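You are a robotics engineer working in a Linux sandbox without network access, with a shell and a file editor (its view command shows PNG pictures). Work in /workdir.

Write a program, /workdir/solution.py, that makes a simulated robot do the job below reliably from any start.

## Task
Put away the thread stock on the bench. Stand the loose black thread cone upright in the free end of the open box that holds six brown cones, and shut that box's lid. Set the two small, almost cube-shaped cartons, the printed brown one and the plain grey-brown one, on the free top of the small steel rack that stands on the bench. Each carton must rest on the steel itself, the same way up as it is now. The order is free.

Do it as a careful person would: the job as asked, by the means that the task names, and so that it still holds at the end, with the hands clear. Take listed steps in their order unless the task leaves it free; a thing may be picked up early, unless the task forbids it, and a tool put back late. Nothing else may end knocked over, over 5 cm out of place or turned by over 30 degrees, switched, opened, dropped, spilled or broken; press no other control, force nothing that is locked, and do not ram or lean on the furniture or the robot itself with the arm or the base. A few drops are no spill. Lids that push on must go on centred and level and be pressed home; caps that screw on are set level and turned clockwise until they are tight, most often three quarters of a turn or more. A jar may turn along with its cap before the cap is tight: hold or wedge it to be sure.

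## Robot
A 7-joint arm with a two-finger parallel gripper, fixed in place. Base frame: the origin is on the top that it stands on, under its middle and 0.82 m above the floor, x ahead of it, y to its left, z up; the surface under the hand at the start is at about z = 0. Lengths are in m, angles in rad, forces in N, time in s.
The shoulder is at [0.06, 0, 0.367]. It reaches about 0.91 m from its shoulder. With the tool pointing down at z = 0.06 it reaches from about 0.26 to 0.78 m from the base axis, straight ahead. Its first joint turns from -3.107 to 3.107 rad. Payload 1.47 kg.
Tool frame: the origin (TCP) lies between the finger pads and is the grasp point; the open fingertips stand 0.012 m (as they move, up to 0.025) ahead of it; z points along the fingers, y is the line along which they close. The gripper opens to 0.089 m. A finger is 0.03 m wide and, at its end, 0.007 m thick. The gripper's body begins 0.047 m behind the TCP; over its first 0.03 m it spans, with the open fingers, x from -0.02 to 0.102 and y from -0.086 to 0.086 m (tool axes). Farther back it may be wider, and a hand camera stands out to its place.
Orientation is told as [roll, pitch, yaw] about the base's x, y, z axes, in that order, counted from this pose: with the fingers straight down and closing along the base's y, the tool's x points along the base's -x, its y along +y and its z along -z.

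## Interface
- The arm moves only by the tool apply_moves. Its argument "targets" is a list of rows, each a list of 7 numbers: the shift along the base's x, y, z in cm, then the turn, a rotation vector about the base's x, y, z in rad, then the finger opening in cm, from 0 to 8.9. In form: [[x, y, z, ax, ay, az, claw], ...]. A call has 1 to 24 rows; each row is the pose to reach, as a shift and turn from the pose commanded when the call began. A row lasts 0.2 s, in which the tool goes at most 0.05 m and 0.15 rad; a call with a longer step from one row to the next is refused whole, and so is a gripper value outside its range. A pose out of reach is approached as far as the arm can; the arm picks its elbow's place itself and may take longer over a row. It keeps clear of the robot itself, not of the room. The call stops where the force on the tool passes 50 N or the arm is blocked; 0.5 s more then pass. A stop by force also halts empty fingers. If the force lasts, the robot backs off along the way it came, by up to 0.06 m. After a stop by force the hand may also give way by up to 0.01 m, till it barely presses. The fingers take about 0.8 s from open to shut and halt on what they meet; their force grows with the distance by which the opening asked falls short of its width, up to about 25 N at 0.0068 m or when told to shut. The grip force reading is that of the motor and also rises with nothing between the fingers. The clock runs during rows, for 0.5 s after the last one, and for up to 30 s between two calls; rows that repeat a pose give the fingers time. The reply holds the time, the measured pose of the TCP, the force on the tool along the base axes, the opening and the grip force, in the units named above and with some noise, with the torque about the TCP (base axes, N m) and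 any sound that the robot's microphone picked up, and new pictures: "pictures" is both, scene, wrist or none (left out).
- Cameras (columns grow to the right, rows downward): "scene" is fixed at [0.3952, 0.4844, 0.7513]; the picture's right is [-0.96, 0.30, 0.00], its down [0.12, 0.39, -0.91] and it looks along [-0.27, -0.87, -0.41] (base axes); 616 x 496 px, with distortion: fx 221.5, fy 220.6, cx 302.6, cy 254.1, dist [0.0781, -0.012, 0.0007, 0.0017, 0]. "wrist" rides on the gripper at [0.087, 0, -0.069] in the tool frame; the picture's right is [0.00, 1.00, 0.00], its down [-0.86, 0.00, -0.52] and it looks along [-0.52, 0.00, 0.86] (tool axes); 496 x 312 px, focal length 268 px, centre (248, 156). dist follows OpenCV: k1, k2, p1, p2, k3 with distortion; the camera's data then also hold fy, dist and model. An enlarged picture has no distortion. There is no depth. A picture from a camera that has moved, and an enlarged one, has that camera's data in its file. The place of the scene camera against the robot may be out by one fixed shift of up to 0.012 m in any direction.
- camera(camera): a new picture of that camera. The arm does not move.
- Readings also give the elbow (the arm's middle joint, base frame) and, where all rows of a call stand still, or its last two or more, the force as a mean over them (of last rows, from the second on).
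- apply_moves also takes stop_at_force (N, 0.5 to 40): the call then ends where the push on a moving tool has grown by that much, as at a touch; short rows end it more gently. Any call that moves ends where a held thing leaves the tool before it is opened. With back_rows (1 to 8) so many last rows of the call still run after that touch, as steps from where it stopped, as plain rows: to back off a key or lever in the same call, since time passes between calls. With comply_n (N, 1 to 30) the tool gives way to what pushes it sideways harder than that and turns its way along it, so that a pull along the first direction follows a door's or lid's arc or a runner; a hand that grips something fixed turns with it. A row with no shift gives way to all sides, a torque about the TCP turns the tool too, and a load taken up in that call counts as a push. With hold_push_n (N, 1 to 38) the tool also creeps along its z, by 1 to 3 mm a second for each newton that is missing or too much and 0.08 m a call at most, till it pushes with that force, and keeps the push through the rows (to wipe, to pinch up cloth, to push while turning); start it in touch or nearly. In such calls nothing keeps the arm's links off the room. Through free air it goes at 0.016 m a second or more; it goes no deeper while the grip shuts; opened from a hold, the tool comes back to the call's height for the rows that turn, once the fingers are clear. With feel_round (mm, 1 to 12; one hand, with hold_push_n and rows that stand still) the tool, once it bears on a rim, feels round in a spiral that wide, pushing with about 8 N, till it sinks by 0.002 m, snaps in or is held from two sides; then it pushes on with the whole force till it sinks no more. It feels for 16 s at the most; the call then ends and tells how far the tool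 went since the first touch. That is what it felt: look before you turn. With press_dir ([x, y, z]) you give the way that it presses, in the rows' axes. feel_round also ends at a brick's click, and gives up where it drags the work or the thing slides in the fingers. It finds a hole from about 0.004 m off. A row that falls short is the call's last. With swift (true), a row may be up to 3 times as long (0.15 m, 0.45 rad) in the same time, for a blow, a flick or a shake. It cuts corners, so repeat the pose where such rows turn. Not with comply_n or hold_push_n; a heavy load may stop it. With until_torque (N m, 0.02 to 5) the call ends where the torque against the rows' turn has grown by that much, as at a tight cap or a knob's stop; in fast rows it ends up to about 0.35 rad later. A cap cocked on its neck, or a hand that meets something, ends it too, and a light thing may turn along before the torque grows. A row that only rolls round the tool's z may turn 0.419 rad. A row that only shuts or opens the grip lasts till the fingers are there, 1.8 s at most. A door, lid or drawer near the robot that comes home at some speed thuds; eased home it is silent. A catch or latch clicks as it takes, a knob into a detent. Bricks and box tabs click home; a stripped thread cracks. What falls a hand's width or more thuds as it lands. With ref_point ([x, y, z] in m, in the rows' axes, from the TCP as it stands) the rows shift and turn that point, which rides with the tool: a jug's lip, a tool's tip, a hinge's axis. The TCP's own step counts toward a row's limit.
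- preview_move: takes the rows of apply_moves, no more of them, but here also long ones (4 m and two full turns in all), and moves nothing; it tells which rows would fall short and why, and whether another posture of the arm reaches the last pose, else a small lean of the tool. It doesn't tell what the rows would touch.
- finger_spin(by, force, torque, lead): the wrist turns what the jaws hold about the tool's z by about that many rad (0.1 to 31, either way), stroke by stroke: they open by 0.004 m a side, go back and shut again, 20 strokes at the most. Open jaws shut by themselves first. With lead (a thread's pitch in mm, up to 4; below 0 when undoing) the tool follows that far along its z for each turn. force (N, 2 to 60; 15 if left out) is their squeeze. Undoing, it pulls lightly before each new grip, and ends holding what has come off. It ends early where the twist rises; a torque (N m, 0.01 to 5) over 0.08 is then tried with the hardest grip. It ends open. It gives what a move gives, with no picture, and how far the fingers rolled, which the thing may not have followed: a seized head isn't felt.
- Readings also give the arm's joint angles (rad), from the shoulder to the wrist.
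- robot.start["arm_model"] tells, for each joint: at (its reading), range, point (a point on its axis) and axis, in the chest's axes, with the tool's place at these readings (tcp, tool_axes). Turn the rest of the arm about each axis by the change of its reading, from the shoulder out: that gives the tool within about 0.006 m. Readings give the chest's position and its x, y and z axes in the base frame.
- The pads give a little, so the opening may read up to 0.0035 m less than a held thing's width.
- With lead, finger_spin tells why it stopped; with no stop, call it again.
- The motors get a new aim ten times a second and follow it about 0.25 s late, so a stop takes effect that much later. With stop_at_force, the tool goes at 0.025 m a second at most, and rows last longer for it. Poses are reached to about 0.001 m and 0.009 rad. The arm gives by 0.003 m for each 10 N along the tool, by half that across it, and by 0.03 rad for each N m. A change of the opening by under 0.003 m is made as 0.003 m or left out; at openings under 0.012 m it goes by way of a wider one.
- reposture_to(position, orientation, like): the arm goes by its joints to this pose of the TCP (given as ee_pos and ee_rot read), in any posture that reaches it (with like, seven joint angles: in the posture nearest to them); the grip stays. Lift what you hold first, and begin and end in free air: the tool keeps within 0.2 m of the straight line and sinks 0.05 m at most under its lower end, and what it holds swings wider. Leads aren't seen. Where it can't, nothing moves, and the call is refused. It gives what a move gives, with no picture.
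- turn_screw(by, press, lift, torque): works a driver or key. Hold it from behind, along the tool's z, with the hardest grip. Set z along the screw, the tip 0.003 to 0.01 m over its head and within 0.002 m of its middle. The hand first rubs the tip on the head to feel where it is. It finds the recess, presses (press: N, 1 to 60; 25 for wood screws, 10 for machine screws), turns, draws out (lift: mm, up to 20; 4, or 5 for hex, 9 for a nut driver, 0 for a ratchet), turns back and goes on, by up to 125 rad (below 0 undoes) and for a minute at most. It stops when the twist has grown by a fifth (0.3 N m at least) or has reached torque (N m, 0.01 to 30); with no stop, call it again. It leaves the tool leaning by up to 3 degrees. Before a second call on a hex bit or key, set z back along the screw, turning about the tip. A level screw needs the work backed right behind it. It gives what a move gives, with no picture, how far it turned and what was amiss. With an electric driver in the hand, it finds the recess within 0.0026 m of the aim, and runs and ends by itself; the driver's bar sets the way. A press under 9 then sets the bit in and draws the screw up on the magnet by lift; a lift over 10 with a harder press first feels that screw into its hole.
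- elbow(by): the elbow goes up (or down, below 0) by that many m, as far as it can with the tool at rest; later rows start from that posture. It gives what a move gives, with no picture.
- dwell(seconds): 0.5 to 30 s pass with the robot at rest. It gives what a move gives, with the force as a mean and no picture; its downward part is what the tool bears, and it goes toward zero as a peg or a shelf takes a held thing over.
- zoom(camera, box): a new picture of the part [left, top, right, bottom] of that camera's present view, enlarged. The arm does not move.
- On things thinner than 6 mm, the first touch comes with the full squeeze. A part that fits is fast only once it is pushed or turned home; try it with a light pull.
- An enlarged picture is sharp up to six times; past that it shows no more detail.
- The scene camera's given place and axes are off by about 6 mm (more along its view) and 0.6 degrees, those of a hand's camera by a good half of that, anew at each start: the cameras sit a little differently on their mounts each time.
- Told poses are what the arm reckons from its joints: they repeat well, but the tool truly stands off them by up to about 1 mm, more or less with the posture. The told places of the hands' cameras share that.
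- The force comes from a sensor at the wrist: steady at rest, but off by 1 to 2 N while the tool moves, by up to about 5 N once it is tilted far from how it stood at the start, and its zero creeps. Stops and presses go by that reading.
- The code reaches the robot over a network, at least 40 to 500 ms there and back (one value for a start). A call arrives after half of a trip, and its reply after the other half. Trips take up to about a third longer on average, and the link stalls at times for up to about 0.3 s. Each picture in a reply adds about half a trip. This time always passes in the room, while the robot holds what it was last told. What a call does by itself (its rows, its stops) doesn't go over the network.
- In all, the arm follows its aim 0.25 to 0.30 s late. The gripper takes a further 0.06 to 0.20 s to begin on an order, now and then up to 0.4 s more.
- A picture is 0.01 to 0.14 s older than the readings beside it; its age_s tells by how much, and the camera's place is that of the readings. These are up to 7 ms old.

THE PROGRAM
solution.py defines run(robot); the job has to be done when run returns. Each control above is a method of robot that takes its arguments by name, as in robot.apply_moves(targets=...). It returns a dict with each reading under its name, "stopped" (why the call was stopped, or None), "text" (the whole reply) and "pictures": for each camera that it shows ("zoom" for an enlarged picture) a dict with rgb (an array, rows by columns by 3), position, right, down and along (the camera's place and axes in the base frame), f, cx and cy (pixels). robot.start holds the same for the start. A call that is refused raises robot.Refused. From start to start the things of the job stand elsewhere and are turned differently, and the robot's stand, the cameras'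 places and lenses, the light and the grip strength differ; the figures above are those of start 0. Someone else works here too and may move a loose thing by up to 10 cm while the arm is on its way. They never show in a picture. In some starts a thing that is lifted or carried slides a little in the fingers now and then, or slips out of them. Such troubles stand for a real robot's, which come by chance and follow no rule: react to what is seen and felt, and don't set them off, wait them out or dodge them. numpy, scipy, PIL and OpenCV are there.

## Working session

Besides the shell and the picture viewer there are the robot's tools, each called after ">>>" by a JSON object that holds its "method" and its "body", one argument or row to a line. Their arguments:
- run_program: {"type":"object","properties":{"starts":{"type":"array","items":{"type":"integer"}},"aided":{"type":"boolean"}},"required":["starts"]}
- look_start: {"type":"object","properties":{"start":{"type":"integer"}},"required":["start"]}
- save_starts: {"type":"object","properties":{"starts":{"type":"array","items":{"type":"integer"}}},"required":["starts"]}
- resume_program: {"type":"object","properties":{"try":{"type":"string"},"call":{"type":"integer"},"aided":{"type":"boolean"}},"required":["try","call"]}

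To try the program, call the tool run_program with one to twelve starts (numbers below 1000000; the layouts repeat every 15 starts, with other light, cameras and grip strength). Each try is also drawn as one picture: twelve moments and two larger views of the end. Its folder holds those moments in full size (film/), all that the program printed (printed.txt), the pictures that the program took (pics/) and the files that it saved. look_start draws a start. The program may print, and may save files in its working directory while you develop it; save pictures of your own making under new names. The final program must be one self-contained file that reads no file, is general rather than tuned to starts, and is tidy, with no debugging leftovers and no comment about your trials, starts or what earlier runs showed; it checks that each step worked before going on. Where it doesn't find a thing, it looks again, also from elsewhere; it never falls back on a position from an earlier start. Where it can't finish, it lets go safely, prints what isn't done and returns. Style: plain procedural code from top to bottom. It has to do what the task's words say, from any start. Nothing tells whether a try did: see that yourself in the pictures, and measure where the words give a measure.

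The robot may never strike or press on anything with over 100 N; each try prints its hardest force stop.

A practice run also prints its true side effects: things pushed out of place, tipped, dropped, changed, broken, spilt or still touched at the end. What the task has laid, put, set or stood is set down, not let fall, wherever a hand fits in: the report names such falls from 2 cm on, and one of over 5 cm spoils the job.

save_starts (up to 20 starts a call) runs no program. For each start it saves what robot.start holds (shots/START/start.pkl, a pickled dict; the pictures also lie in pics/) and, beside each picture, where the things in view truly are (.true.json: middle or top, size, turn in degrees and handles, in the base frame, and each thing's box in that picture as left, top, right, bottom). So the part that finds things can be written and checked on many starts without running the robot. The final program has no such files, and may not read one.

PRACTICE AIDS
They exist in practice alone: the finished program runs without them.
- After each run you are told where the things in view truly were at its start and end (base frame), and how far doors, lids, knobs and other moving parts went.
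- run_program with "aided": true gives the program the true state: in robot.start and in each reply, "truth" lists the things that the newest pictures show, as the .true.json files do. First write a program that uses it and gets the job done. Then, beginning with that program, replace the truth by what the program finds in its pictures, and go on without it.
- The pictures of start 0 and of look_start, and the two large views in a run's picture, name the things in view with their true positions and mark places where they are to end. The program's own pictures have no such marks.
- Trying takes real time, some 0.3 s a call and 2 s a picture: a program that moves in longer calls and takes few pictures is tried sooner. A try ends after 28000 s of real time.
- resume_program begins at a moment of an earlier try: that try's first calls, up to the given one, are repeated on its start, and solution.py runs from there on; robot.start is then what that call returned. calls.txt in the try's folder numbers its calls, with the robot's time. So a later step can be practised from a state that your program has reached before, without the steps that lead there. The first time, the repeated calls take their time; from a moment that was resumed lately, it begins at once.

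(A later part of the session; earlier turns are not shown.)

View /workdir/v/a.png

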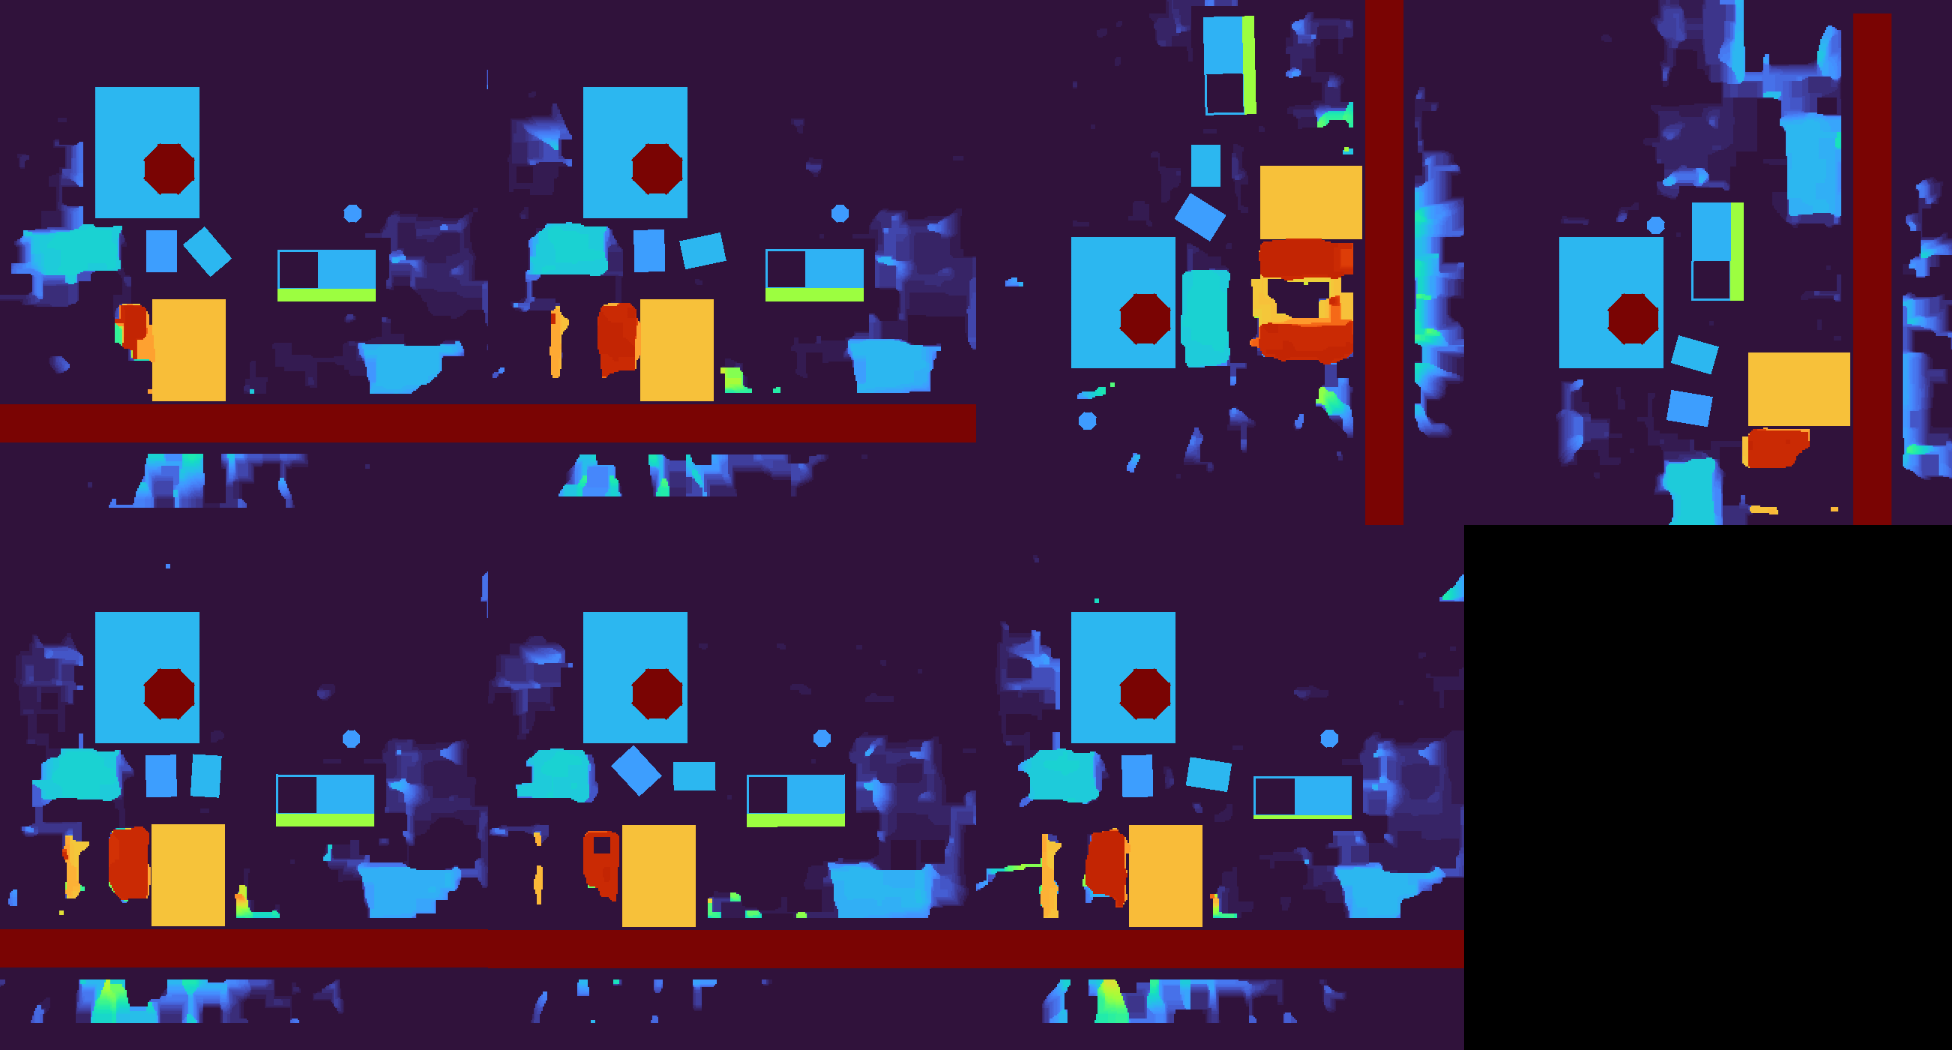

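```bash
cd /workdir; ls -la . dev; cat dev/p1.py
```

```text
.:
total 40
drwxr-xr-x  8 agent agent 4096 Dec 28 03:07 .
drwxr-xr-x 22 root  root  4096 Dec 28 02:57 ..
drwxr-xr-x  2 agent agent 4096 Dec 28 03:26 dev
drwxr-xr-x  2 agent agent 4096 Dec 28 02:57 pics
drwxr-xr-x 14 agent agent 4096 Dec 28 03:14 runs
drwxr-xr-x 17 agent agent 4096 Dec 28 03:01 shots
-rw-r--r--  1 agent agent 4186 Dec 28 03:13 solution.py
drwxr-xr-x  3 agent agent 4096 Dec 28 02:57 start0
drwxr-xr-x  2 agent agent 4096 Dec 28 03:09 v

dev:
total 66912
drwxr-xr-x 2 agent agent     4096 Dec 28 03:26 .
drwxr-xr-x 8 agent agent     4096 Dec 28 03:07 ..
-rw-r--r-- 1 agent agent      451 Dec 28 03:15 common.py
-rw-r--r-- 1 agent agent      910 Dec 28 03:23 d1.py
-rw-r--r-- 1 agent agent     1783 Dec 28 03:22 d2.py
-rw-r--r-- 1 agent agent      878 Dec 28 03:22 d3.py
-rw-r--r-- 1 agent agent     1390 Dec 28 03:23 d4.py
-rw-r--r-- 1 agent agent     1659 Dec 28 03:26 d5.py
-rw-r--r-- 1 agent agent     1454 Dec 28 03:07 hand.py
-rw-r--r-- 1 agent agent    27475 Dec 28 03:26 main.py
-rw-r--r-- 1 agent agent      708 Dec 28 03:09 mont.py
-rw-r--r-- 1 agent agent     3354 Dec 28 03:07 motion.py
-rw-r--r-- 1 agent agent      176 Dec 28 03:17 mount12.npy
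-rw-r--r-- 1 agent agent      176 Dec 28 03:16 mount2.npy
-rw-r--r-- 1 agent agent      176 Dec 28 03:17 mount3.npy
-rw-r--r-- 1 agent agent      176 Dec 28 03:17 mount7.npy
-rw-r--r-- 1 agent agent    11601 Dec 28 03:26 p1.py
-rw-r--r-- 1 agent agent     5544 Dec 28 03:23 p2.py
-rw-r--r-- 1 agent agent    10330 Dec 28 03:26 p3.py
-rw-r--r-- 1 agent agent 10530509 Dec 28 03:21 s0.pkl
-rw-r--r-- 1 agent agent  9510157 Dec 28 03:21 s11.pkl
-rw-r--r-- 1 agent agent 10464797 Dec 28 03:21 s12.pkl
-rw-r--r-- 1 agent agent 10472301 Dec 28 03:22 s14.pkl
-rw-r--r-- 1 agent agent  8452013 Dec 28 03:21 s2.pkl
-rw-r--r-- 1 agent agent  8488413 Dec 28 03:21 s3.pkl
-rw-r--r-- 1 agent agent 10444045 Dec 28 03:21 s7.pkl
-rw-r--r-- 1 agent agent      832 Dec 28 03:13 t1.py
-rw-r--r-- 1 agent agent     4284 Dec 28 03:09 t2.py
-rw-r--r-- 1 agent agent     3182 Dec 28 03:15 vis0.py
-rw-r--r-- 1 agent agent     1700 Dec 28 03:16 vis1.py
-rw-r--r-- 1 agent agent      813 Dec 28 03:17 vis2.py
"""Put away the thread stock: the black cone into its box, the lid shut, two cartons onto the rack.

The hand camera surveys the bench from many places.  Its pictures are laid over one another on
level planes, where only what truly lies at that height comes out sharp.  This gives a height map
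and the places of the things.  Grasps and paths are chosen by their clearance in that map, and each
step is checked by touch and by a new look.
"""
import cv2
import numpy as np
from scipy import ndimage
from scipy.optimize import least_squares
from scipy.spatial.transform import Rotation, Slerp

# The robot (m).
SHOULDER = np.array([0.06, 0.0, 0.367])
WRIST_BACK, WRIST_OFFSET = 0.247, 0.076       # from the TCP to the wrist: along the tool, across it
WRIST_RANGE = (0.145, 0.635)                  # comfortable distances from the shoulder to the wrist
PLATE_TOP, PLATE_SIZE = np.array([0.002, 0.043, 0.1]), (0.276, 0.348)   # the plate that carries the arm
OPEN = 0.089

# The things (m).
CONE = "black cone"
CONE_HEIGHT, CONE_RADIUS = 0.083, 0.0225
TUBE_RADII = (0.006, 0.009)
BOX_SIZE, BOX_WALL, BOX_RIM, BOX_FLOOR = (0.26, 0.106), 0.004, 0.097, 0.003
BROWN_CONE_TOP = 0.093
LID_LENGTH = 0.105
RACK_FREE_SIZE = (0.27, 0.194)
TOP_SAG = 0.004                               # a carton's top edges lie this much under its middle
CARTONS = {
    "printed brown carton": {"size": (0.11, 0.075), "height": 0.1, "outlines": ((0.109, 0.072), (0.096, 0.052)),
                             "redness": (-0.2, 0.4)},
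    "plain grey carton": {"size": (0.11, 0.08), "height": 0.085, "outlines": ((0.106, 0.078),),
                          "redness": (-0.42, 0.0)},
}

MARGINS = (0.0, 0.002, 0.004, 0.006, 0.01, 0.014, 0.02, 0.03)
UP = np.array([0.0, 0.0, 1.0])
FLIP = np.diag([1.0, -1.0, -1.0])


# ---------------------------------------------------------------- geometry

def wrap(angle):
    return (angle + np.pi) % (2 * np.pi) - np.pi


def turn(vector):
    return Rotation.from_rotvec(vector).as_matrix()


def level(angle):
    """The level unit vector with this heading."""
    return np.array([np.cos(angle), np.sin(angle), 0.0])


def heading_of(vector):
    return np.arctan2(vector[1], vector[0])


def at_height(point, z):
    return np.array([point[0], point[1], z])


def apart(a, b):
    """The distance between two points, seen from above."""
    return np.hypot(a[0] - b[0], a[1] - b[1])


def corners(middle, angle, size):
    along, across = level(angle) * size[0] / 2, level(angle + np.pi / 2) * size[1] / 2
    return np.array([middle + i * along + j * across for i, j in ((-1, -1), (1, -1), (1, 1), (-1, 1))])


def hand_axes(heading, lean=0.0):
    """Tool axes with the camera toward the heading and the hand leaning that way by lean."""
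    return turn(UP * heading) @ turn([0.0, lean, 0.0]) @ FLIP


def fingertip_reach(opening):
    return 0.025 - 0.013 * (opening / OPEN) ** 3


def finger_blocks(opening):
    """The fingers and their links as blocks (low corner, high corner) in the tool frame."""
    tip, half = fingertip_reach(opening), opening / 2
    parts = ((0.016, 0.007, 0.0, 0.04), (0.012, 0.014, 0.01, 0.04), (0.016, 0.02, 0.036, 0.06),
             (0.009, 0.034, 0.053, 0.08), (0.009, 0.051 - 0.008 * (opening / OPEN) ** 3, 0.066, 0.1))
    return [((-wide, min(side * half, side * (half + thick)), tip - far),
             (wide, max(side * half, side * (half + thick)), tip - near))
            for side in (-1, 1) for wide, thick, near, far in parts]


def block_points(low, high, step):
    """Points on the faces of a block."""
    ticks = [np.linspace(a, b, int(np.ceil((b - a) / step)) + 1) for a, b in zip(low, high)]
    points = np.stack(np.meshgrid(*ticks), -1).reshape(-1, 3)
    return points[(np.isclose(points, low) | np.isclose(points, high)).any(1)]


def hand_points(opening):
    """Points on the outside of the hand, its camera and the wrist, in the tool frame."""
    body = (((-0.024, -0.05, -0.09), (0.024, 0.05, -0.053)), ((-0.038, -0.048, -0.16), (0.038, 0.048, -0.085)),
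            ((-0.057, -0.018, -0.127), (-0.03, 0.018, -0.085)), ((0.03, -0.005, -0.13), (0.075, 0.005, -0.085)),
            ((0.07, -0.016, -0.105), (0.105, 0.016, -0.062)), ((-0.05, -0.055, -0.3), (0.05, 0.055, -0.15)))
    return np.vstack([block_points(*block, 0.008) for block in finger_blocks(opening)]
                     + [block_points(*block, 0.014) for block in body])


# ---------------------------------------------------------------- pictures

def set_mount(view, mount):
    """Correct a view's told camera place by the mount's error (shift, turn; camera axes)."""
    view["axes"] = turn(mount[3:]) @ view["told_axes"]
    view["place"] = view["told_place"] + view["told_axes"].T @ mount[:3]


def project(view, points):
    rays = (points - view["place"]) @ view["axes"].T @ view["lens"].T
    return rays[..., :2] / np.maximum(rays[..., 2:], 1e-3)


def make_view(picture, mount, hiding):
    """A picture as log brightness and two colour channels, with the parts hidden by the hand masked."""
    log = np.log(picture["rgb"].astype(np.float32) + 12)
    mix = np.float32([[1 / 3, 1, -1], [1 / 3, 0, 2], [1 / 3, -1, -1]])
    view = {"colour": log @ mix, "told_place": np.array(picture["position"], float),
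            "told_axes": Rotation.from_matrix([picture[k] for k in ("right", "down", "along")]).as_matrix(),
            "lens": np.array([[picture["f"], 0, picture["cx"] - 0.5], [0, picture["f"], picture["cy"] - 0.5], [0, 0, 1]])}
    set_mount(view, mount)
    free = np.ones(log.shape[:2], np.uint8)
    for points in hiding:
        cv2.fillConvexPoly(free, cv2.convexHull(project(view, points).clip(-2000, 2000).astype(np.int32)), 0)
    depth = cv2.distanceTransform(np.pad(free, 1), cv2.DIST_L2, 3)[1:-1, 1:-1]
    view["weight"] = np.clip((depth - 3) / 14, 0, 1) ** 2
    return view


def make_grid(middle, half_size, cell, angle=0.0):
    """A level raster; "map" takes (column, row, 1) to (x, y)."""
    shape = tuple(2 * int(np.ceil(half / cell)) + 1 for half in np.broadcast_to(half_size, 2))
    steps = turn(UP * angle)[:2, :2] * cell
    origin = np.asarray(middle)[:2] - steps @ (np.array(shape) - 1) / 2
    return {"map": np.column_stack([steps, origin]), "shape": shape, "cell": cell}


def grid_point(grid, column, row, z):
    return np.append(grid["map"] @ [column, row, 1], z)


def grid_cells(grid, points):
    return (np.asarray(points)[..., :2] - grid["map"][:, 2]) @ np.linalg.inv(grid["map"][:, :2]).T


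def homography(view, grid, z):
    rays = np.vstack([grid["map"], [0, 0, z]]) - np.outer(view["place"], [0, 0, 1])
    return view["lens"] @ view["axes"] @ rays


def lay_flat(view, image, grid, z):
    """The view's image as it would lie on the level plane at height z."""
    return cv2.warpPerspective(image, homography(view, grid, z), grid["shape"],
                               flags=cv2.INTER_LINEAR | cv2.WARP_INVERSE_MAP)


def overlay(views, grid, z):
    """The mean of the views on a level plane, and how many of them saw each cell."""
    total = sum(lay_flat(view, np.dstack([view["colour"] * view["weight"][..., None], view["weight"]]), grid, z)
                for view in views)
    return total[..., :3] / (total[..., 3:] + 1e-6), total[..., 3]


def blur(image, sigma):
    return cv2.GaussianBlur(image, (0, 0), sigma)


def texture(view):
    """The view's fine detail at an even contrast, and as a fourth channel where it is valid."""
    if "texture" not in view:
        valid = (view["weight"] > 0.1).astype(np.float32)[..., None]
        detail = blur(view["colour"], 1.0)
        detail = (detail - blur(detail * valid, 4) / (blur(valid, 4)[..., None] + 1e-3)) * valid
        detail /= np.sqrt(blur((detail ** 2).sum(2), 3) + 0.012 ** 2)[..., None]
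        view["texture"] = np.dstack([detail, valid])
    return view["texture"]


def agreement(views, grid, z, window):
    """How well the views agree about each cell if it lies at height z (1 is perfect)."""
    total = np.zeros(grid["shape"][::-1] + (4,), np.float32)
    squares = np.zeros_like(total)
    for view in views:
        layer = lay_flat(view, texture(view), grid, z)
        cv2.accumulate(layer, total)
        cv2.accumulateSquare(layer, squares)
    channels = np.float32([1, 1, 1, 0])
    own = squares @ channels
    shared = (total * total) @ channels - own
    return cv2.blur(shared, window) / (cv2.blur(own * np.maximum(total[..., 3] - 1, 0), window) + 0.15 * len(views))


def bench_matches(views, grid):
    """Patches of the bench top found in two views: (view, view, pixels, pixels) for each pair."""
    flats = [np.clip(lay_flat(view, texture(view)[..., 0].copy(), grid, 0) * 50 + 128, 0, 255).astype(np.uint8)
             for view in views]
    masks = [cv2.erode(np.uint8(lay_flat(view, view["weight"], grid, 0) > 0.1), np.ones((25, 25))) for view in views]
    matches = []
    for i in range(len(views)):
        for j in range(i):
            shared = masks[i] & masks[j]
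            here = cv2.goodFeaturesToTrack(flats[i], 100, 0.02, 12, mask=shared, blockSize=9) if shared.sum() > 15000 else None
            if here is None:
                continue
            there, found, _ = cv2.calcOpticalFlowPyrLK(flats[i], flats[j], here, None, winSize=(25, 25), maxLevel=1)
            good = [k for k in np.flatnonzero(found[:, 0] & (np.linalg.norm(here - there, axis=2)[:, 0] < 10))
                    if cv2.matchTemplate(cv2.getRectSubPix(flats[i], (25, 25), tuple(here[k, 0])),
                                         cv2.getRectSubPix(flats[j], (25, 25), tuple(there[k, 0])),
                                         cv2.TM_CCOEFF_NORMED)[0, 0] > 0.7]
            if good:
                matches.append((views[i], views[j],
                                cv2.perspectiveTransform(here[good].astype(float), homography(views[i], grid, 0))[:, 0],
                                cv2.perspectiveTransform(there[good].astype(float), homography(views[j], grid, 0))[:, 0]))
    return matches


def on_bench(view, pixels):
    rays = np.column_stack([pixels, np.ones(len(pixels))]) @ np.linalg.inv(view["lens"]).T @ view["axes"]
    return view["place"][:2] - rays[:, :2] * view["place"][2] / rays[:, 2:]


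def covered_grid(views, cell):
    """A raster over what the views show within the arm's reach."""
    places = np.array([view["place"][:2] for view in views])
    low = np.maximum(places.min(0) - 0.45, SHOULDER[:2] - 0.9)
    high = np.minimum(places.max(0) + 0.45, SHOULDER[:2] + 0.9)
    return make_grid((low + high) / 2, (high - low) / 2, cell)


def calibrate(views, mount):
    """The error of the camera's mount that makes the views agree about the bench top."""
    matches = bench_matches(views, covered_grid(views, 0.002))

    def misfit(guess):
        for view in views:
            set_mount(view, guess)
        gaps = [(on_bench(a, here) - on_bench(b, there)).ravel() / 0.001 for a, b, here, there in matches]
        return np.concatenate(gaps + [guess / np.repeat([0.005, 0.007], 3)])

    mount = least_squares(misfit, mount, loss="cauchy", f_scale=0.7, x_scale=0.003).x
    misfit(mount)
    return mount


def measure_heights(views):
    """A height map of the bench, with the views' agreement as its trust."""
    grid = covered_grid(views, 0.004)
    height = np.zeros(grid["shape"][::-1], np.float32)
    trust = np.zeros_like(height)
    for z in np.arange(0.0, 0.4, 0.005):
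        score = agreement(views, grid, z, (5, 5))
        height[score > trust] = z
        trust = np.maximum(trust, score)
    return {"grid": grid, "height": height, "trust": trust}
```

```bash
cd /workdir; cat dev/p2.py; cat dev/p3.py
```

```text
# ---------------------------------------------------------------- finding things

def peaks(score, spacing, floor, count):
    """(column, row, value) of the strongest local maxima."""
    rows, columns = np.nonzero((score >= ndimage.maximum_filter(score, spacing)) & (score > floor))
    found = []
    for k in np.argsort(-score[rows, columns]):
        if len(found) < count and all(np.hypot(columns[k] - c, rows[k] - r) > spacing / 2 for c, r, _ in found):
            found.append((columns[k], rows[k], float(score[rows[k], columns[k]])))
    return found


def fit_rectangle(views, near, angles, outlines, reach, cell):
    """The place and angle at which these concentric outlines best meet edges at near's height."""
    grid = make_grid(near, reach * 1.42 + np.hypot(*outlines[0]) / 2 + 0.01, cell)
    colour, seen = overlay(views, grid, near[2])
    colour = blur(colour, max(0.001 / cell, 0.6))
    valid = cv2.erode(np.float32(seen > 0.05), np.ones((3, 3)), iterations=int(np.ceil(0.003 / cell)))
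    slopes = [cv2.Sobel(colour, -1, 1 - k, k) / (8 * cell) * 0.005 * valid[..., None] for k in (0, 1)]
    best = {"score": -1.0}
    for angle in angles:
        local = make_grid(near, np.array(outlines[0]) / 2 + reach + 0.004, cell, angle)
        to_grid = np.column_stack([turn(UP * angle)[:2, :2], grid_cells(grid, local["map"][:, 2])])
        middle, window = (np.array(local["shape"]) - 1) / 2, (2 * int(reach / cell) + 1,) * 2
        halves = []
        for axis in (0, 1):
            normal = level(angle + axis * np.pi / 2)
            slope = cv2.warpAffine(np.dstack([slopes[0] * float(normal[0]) + slopes[1] * float(normal[1]), valid]),
                                   to_grid, local["shape"], flags=cv2.INTER_LINEAR | cv2.WARP_INVERSE_MAP)
            for size in outlines:
                run_length = 2 * int(size[1 - axis] * 0.22 / cell) + 1
                mean = cv2.blur(slope, (1, run_length) if axis == 0 else (run_length, 1))
                step = np.linalg.norm(mean[..., :3], axis=2) / np.maximum(mean[..., 3], 0.5)
                strength = step / (step + 0.2)
                for side in (-0.5, 0.5):
                    for half in (-0.24, 0.24):
                        shift = np.array([side, half] if axis == 0 else [half, side]) * size / cell
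                        halves.append(cv2.getRectSubPix(strength, window, tuple(middle + shift)))
        _, score, _, spot = cv2.minMaxLoc(np.mean(halves, 0))
        if score > best["score"]:
            column, row = middle + spot - (np.array(window) - 1) / 2
            best = {"score": score, "top": grid_point(local, column, row, near[2]), "angle": angle}
    return best


def find_rectangle(views, near, outlines, reach, angle=None, spread=np.pi / 2):
    """A rough fit within reach and spread, then a fine one."""
    angles = (angle or 0.0) + np.arange(-spread, spread + 1e-6, np.radians(3))
    rough = fit_rectangle(views, near, angles, outlines, reach, 0.0015)
    return fit_rectangle(views, rough["top"], rough["angle"] + np.radians(np.arange(-3, 3.1, 0.5)), outlines, 0.003, 0.0005)


def mean_colour(views, top, angle, size):
    colour, seen = overlay(views, make_grid(top, np.array(size) / 2, 0.002, angle), top[2])
    return np.median(colour[seen > 0.05], 0) if (seen > 0.05).any() else np.zeros(3)


def share_at(heights, z, tolerance):
    """For each cell of the height map, 1 if it is trusted to lie at height z."""
    return np.float32((abs(heights["height"] - z) < tolerance) & (heights["trust"] > 0.3))


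def mean_inside(grid, image, top, angle, size):
    inside = np.zeros(image.shape, np.uint8)
    cv2.fillConvexPoly(inside, grid_cells(grid, corners(top, angle, size)).round().astype(np.int32), 1)
    return float(image[inside > 0].mean()) if inside.any() else 0.0


def find_rings(views, grid, z, floor, count):
    """The open tops of cone tubes at height z: a light ring round a darker hole."""
    colour, seen = overlay(views, grid, z)
    ticks = np.arange(-int(0.013 / grid["cell"]), int(0.013 / grid["cell"]) + 1) * grid["cell"]
    radii = np.hypot(*np.meshgrid(ticks, ticks))
    ring = np.exp(-((radii - np.mean(TUBE_RADII)) / 0.003) ** 2).astype(np.float32)
    light = np.ascontiguousarray(colour[..., 0])
    match = cv2.matchTemplate(cv2.copyMakeBorder(light, *[len(ticks) // 2] * 4, cv2.BORDER_REPLICATE), ring,
                              cv2.TM_CCOEFF_NORMED)
    contrast = cv2.filter2D(light, -1, (ring - ring.mean()) / (ring * (ring - ring.mean())).sum())
    match *= np.clip(contrast / 0.25, 0, 1) * cv2.erode(np.float32(seen > 0.05), np.ones(ring.shape))
    return [(grid_point(grid, column, row, z), value) for column, row, value in peaks(match, len(ticks), floor, count)]


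def line_strength(views, start, end):
    """How clearly the views show an edge along this line (0 to 1)."""
    strengths = []
    for view in views:
        pixels = project(view, np.linspace(start, end, 40)[4:-4])
        run = pixels[-1] - pixels[0]
        normal = np.array([-run[1], run[0]]) / (np.linalg.norm(run) + 1e-9)
        sides = np.float32([pixels - 1.5 * normal, pixels + 1.5 * normal])
        valid = cv2.remap(view["weight"], sides, None, cv2.INTER_LINEAR).min(0) > 0.05
        if valid.sum() >= 12 and np.linalg.norm(run) > 12:
            colours = cv2.remap(view["colour"], sides, None, cv2.INTER_LINEAR)
            step = np.linalg.norm((colours[1] - colours[0])[valid].mean(0))
            strengths.append(step / (step + 0.2))
    return np.mean(strengths) if strengths else 0.0


def surface_height(views, top, angle, size, span):
    """The height within span of top's at which the views agree best about this patch, and how well."""
    grid = make_grid(top, np.array(size) / 2, 0.002, angle)
    levels = top[2] + np.arange(-span, span + 1e-6, 0.001)
    scores = [agreement(views, grid, z, (5, 5)).mean() for z in levels]
    return levels[np.argmax(scores)], max(scores)


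def box_outlines():
    return BOX_SIZE, tuple(np.array(BOX_SIZE) - 2 * BOX_WALL)


def hinge_of(box):
    return box["top"] - box["front"] * BOX_SIZE[1] / 2


def lid_strength(views, box, angle):
    """How clearly the views show the outline of a lid that stands open by this angle."""
    along = np.cross(UP, box["front"]) * BOX_SIZE[0] / 2
    out = (box["front"] * np.cos(angle) + UP * np.sin(angle)) * LID_LENGTH
    left, right = hinge_of(box) - along, hinge_of(box) + along
    return np.mean([line_strength(views, a, b) for a, b in
                    ((left, left + out), (right, right + out), (left + out, right + out))])


def find_box(views):
    """The open box: a tight group of cone tubes, the rim round them, and the lid on one long side."""
    rings = find_rings(views, covered_grid(views, 0.0015), BROWN_CONE_TOP, 0.62, 14)
    groups = [[ring for ring in rings if apart(ring[0], (a + b) / 2) < 0.063] for a, _ in rings for b, _ in rings]
    group = max(groups, key=lambda members: sum(value for _, value in members), default=[])
    if len(group) < 5:
        return None
    tubes = np.array([point for point, _ in group])
    long_way = heading_of(np.linalg.svd(tubes - tubes.mean(0))[2][0])
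    box = find_rectangle(views, at_height(tubes.mean(0), BOX_RIM), box_outlines(), 0.065, long_way, 0.5)
    along = level(box["angle"])
    box["free_way"] = along * np.sign((box["top"] - tubes.mean(0)) @ along)
    first_cone = ((tubes - box["top"]) @ box["free_way"]).max()
    box["free_span"] = (first_cone + CONE_RADIUS, BOX_SIZE[0] / 2 - BOX_WALL)
    if box["free_span"][1] - box["free_span"][0] < 2.5 * CONE_RADIUS:
        return None
    lids = [{"front": side * np.cross(UP, along), "lid": angle}
            for side in (-1, 1) for angle in np.radians(np.arange(70, 135, 1.5))]
    return box | max(lids, key=lambda lid: lid_strength(views, box | lid, lid["lid"]))


def inside_box(box, point, margin):
    if box is None:
        return False
    offset = turn(-UP * box["angle"]) @ (point - box["top"])
    return bool((abs(offset[:2]) < np.array(BOX_SIZE) / 2 + margin).all())


def bench_colour(views, heights):
    colour, _ = overlay(views, heights["grid"], 0.0)
    return np.median(colour[share_at(heights, 0.0, 0.003) > 0], 0)


def find_cone(views, box, bench):
    """The loose black cone: a tube at its height, outside the box, over a body darker than the bench."""
    found = []
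    for top, value in find_rings(views, covered_grid(views, 0.0015), CONE_HEIGHT, 0.5, 25):
        darkness = bench[0] - mean_colour(views, at_height(top, 0.035), 0.0, (0.02, 0.02))[0]
        z, agreed = surface_height(views, top, 0.0, (0.012, 0.012), 0.015)
        if not inside_box(box, top, 0.015) and darkness > 0.15 and abs(z - CONE_HEIGHT) < 0.008:
            found.append({"top": top, "score": value + agreed + min(darkness, 0.6)})
    return max(found, key=lambda cone: cone["score"], default=None)


def find_other_cones(views, cone):
    """The tops of the taller cones near the black one; they are too slim for the height map."""
    grid = make_grid(cone["top"], 0.22, 0.0015)
    return [top for z in np.arange(0.095, 0.125, 0.005) for top, _ in find_rings(views, grid, z, 0.55, 12)
            if apart(top, cone["top"]) > 0.04]


def find_carton(views, heights, kind, box, bench):
    """An upright carton: a lone level top of its size and height, in a cardboard colour."""
    grid, share = heights["grid"], share_at(heights, kind["height"] - TOP_SAG / 2, 0.009)
    lone = cv2.blur(share, (19, 19)) - 0.7 * cv2.blur(share, (51, 51))
    found = []
    for column, row, _ in peaks(lone, 19, 0.3, 8):
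        near = grid_point(grid, column, row, kind["height"] - TOP_SAG)
        if inside_box(box, near, 0.015):
            continue
        carton = find_rectangle(views, near, kind["outlines"], 0.03)
        filled = mean_inside(grid, share, carton["top"], carton["angle"], kind["size"])
        around = mean_inside(grid, share, carton["top"], carton["angle"], np.array(kind["size"]) + 0.08)
        tint = mean_colour(views, carton["top"], carton["angle"], (0.08, 0.045)) - bench
        if filled > 0.6 and filled - around > 0.3 and kind["redness"][0] < tint[1] < kind["redness"][1] and tint[0] > -0.6:
            found.append(carton | {"score": carton["score"] + filled - around})
    return max(found, key=lambda carton: carton["score"], default=None)


def find_rack(views, heights):
    """The rack's free top: the largest level patch well above the bench, and its edges."""
    grid = heights["grid"]
    _, z, (column, row) = max((patch.max(), z, cv2.minMaxLoc(patch)[3]) for z in np.arange(0.16, 0.34, 0.005)
                              for patch in [blur(share_at(heights, z, 0.004), 14)])
    near = grid_point(grid, column, row, z)
    near[2], _ = surface_height(views, near, 0.0, (0.1, 0.1), 0.008)
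    rack = find_rectangle(views, near, (RACK_FREE_SIZE,), 0.055)
    if mean_inside(grid, share_at(heights, near[2], 0.008), rack["top"], rack["angle"], RACK_FREE_SIZE) < 0.45:
        return None
    depth, width = RACK_FREE_SIZE
    rack["front"] = level(rack["angle"]) * np.sign((SHOULDER - rack["top"]) @ level(rack["angle"]))
    raised = np.float32((heights["height"] > near[2] - 0.01) & (heights["trust"] > 0.3))
    open_way = min((side * np.cross(UP, rack["front"]) for side in (-1, 1)), key=lambda way: mean_inside(
        grid, raised, rack["top"] + way * (width / 2 + 0.06), rack["angle"], (depth * 0.7, 0.07)))
    end, half = rack["top"] + open_way * width / 2, rack["front"] * depth / 2
    rack["top"] = rack["top"] + max((open_way * shift for shift in np.arange(-0.03, 0.03, 0.001)),
                                    key=lambda shift: line_strength(views, end + shift - half, end + shift + half))
    return rack | {"open_way": open_way}


# ---------------------------------------------------------------- clearance

def known_blocks(scene, without):
    """(middle of the top, angle, size) of everything whose shape is known."""
    blocks = [(PLATE_TOP, 0.0, PLATE_SIZE)]
    blocks += [(at_height(SHOULDER, 0.45), angle, (0.13, 0.06)) for angle in np.arange(4) * np.pi / 4]
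    cones = scene["other cones"] + ([scene[CONE]["top"]] if scene[CONE] and without != CONE else [])
    blocks += [(top, angle, (0.044, 0.02)) for top in cones for angle in np.arange(4) * np.pi / 4]
    blocks += [(scene[name]["top"] + UP * TOP_SAG, scene[name]["angle"], kind["size"])
               for name, kind in CARTONS.items() if scene[name] and name != without]
    rack, box = scene["rack"], scene["box"]
    if rack:
        blocks.append((rack["top"], rack["angle"], RACK_FREE_SIZE))
        wall = rack["top"] - rack["front"] * (RACK_FREE_SIZE[0] / 2 + 0.06)
        blocks.append((at_height(wall, 1.0), rack["angle"], (0.1, 2.0)))
    if box and box["lid"] < 0.1:
        blocks.append((box["top"], box["angle"], BOX_SIZE))
    elif box:
        (length, width), (taken, _) = BOX_SIZE, box["free_span"]
        for side in (-1, 1):
            blocks.append((box["top"] + side * box["front"] * (width - BOX_WALL) / 2, box["angle"], (length, BOX_WALL)))
        blocks.append((box["top"] + box["free_way"] * (length - BOX_WALL) / 2, box["angle"], (BOX_WALL, width)))
        blocks.append((box["top"] + box["free_way"] * (taken - length / 2) / 2, box["angle"], (taken + length / 2, width)))
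        out = LID_LENGTH * np.cos(box["lid"])
        blocks.append((hinge_of(box) + box["front"] * out / 2 + UP * LID_LENGTH, box["angle"], (length, abs(out) + 0.004)))
    return blocks


def paint(grid, field, top, angle, size, combine):
    """Within a rectangle, replace the field by combine(field)."""
    inside = np.zeros(field.shape, np.uint8)
    outline = grid_cells(grid, corners(top, angle, size))
    cv2.fillConvexPoly(inside, (outline * 16).round().astype(np.int32), 1, shift=4)
    field[inside > 0] = combine(field[inside > 0])


def clutter_heights(scene, heights):
    """The height map without its specks and without the things whose shape is known."""
    grid = heights["grid"]
    field = cv2.medianBlur(np.where(heights["trust"] > 0.33, heights["height"], 0).astype(np.float32), 5)
    for top, angle, size in known_blocks(scene, None):
        paint(grid, field, top, angle, np.array(size) + 0.05, lambda old: np.where(old < top[2] + 0.015, 0, old))
    paint(grid, field, PLATE_TOP, 0.0, np.array(PLATE_SIZE) + 0.02, lambda old: 0)
    if scene["box"]:
        paint(grid, field, scene["box"]["top"], scene["box"]["angle"], np.array(BOX_SIZE) + 0.02, lambda old: 0)
    field = cv2.morphologyEx(field, cv2.MORPH_OPEN, np.ones((5, 5)))
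    field = cv2.erode(cv2.morphologyEx(field, cv2.MORPH_CLOSE, np.ones((9, 9))), np.ones((3, 3)))
    to_coarse = np.column_stack([np.eye(2) * ROOM["cell"] / grid["cell"], grid_cells(grid, ROOM["map"][:, 2])])
    return cv2.warpAffine(field, to_coarse, ROOM["shape"], flags=cv2.INTER_NEAREST | cv2.WARP_INVERSE_MAP)


def obstacles(scene, without=None):
    """The heights of all that is in the way, once for each margin and grown by it."""
    field = scene["clutter"].copy()
    for top, angle, size in known_blocks(scene, without):
        paint(ROOM, field, top, angle, size, lambda old: np.maximum(old, top[2]))
    discs = [cv2.getStructuringElement(cv2.MORPH_ELLIPSE, (2 * round(m / ROOM["cell"]) + 1,) * 2) for m in MARGINS]
    return [cv2.dilate(field, disc) + margin for disc, margin in zip(discs, MARGINS)]


def clearance(fields, points, pose):
    """The widest margin that these points of the tool frame keep in a pose; below 0 if they collide."""
    points = pose[0] + points @ pose[1].T
    columns, rows = grid_cells(ROOM, points).round().astype(int).clip(0, ROOM["shape"][0] - 1).T
    for margin, field in zip(MARGINS[::-1], fields[::-1]):
        if (points[:, 2] > field[rows, columns]).all():
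            return margin
    return -0.01


ROOM = make_grid(SHOULDER, 0.95, 0.002)
```

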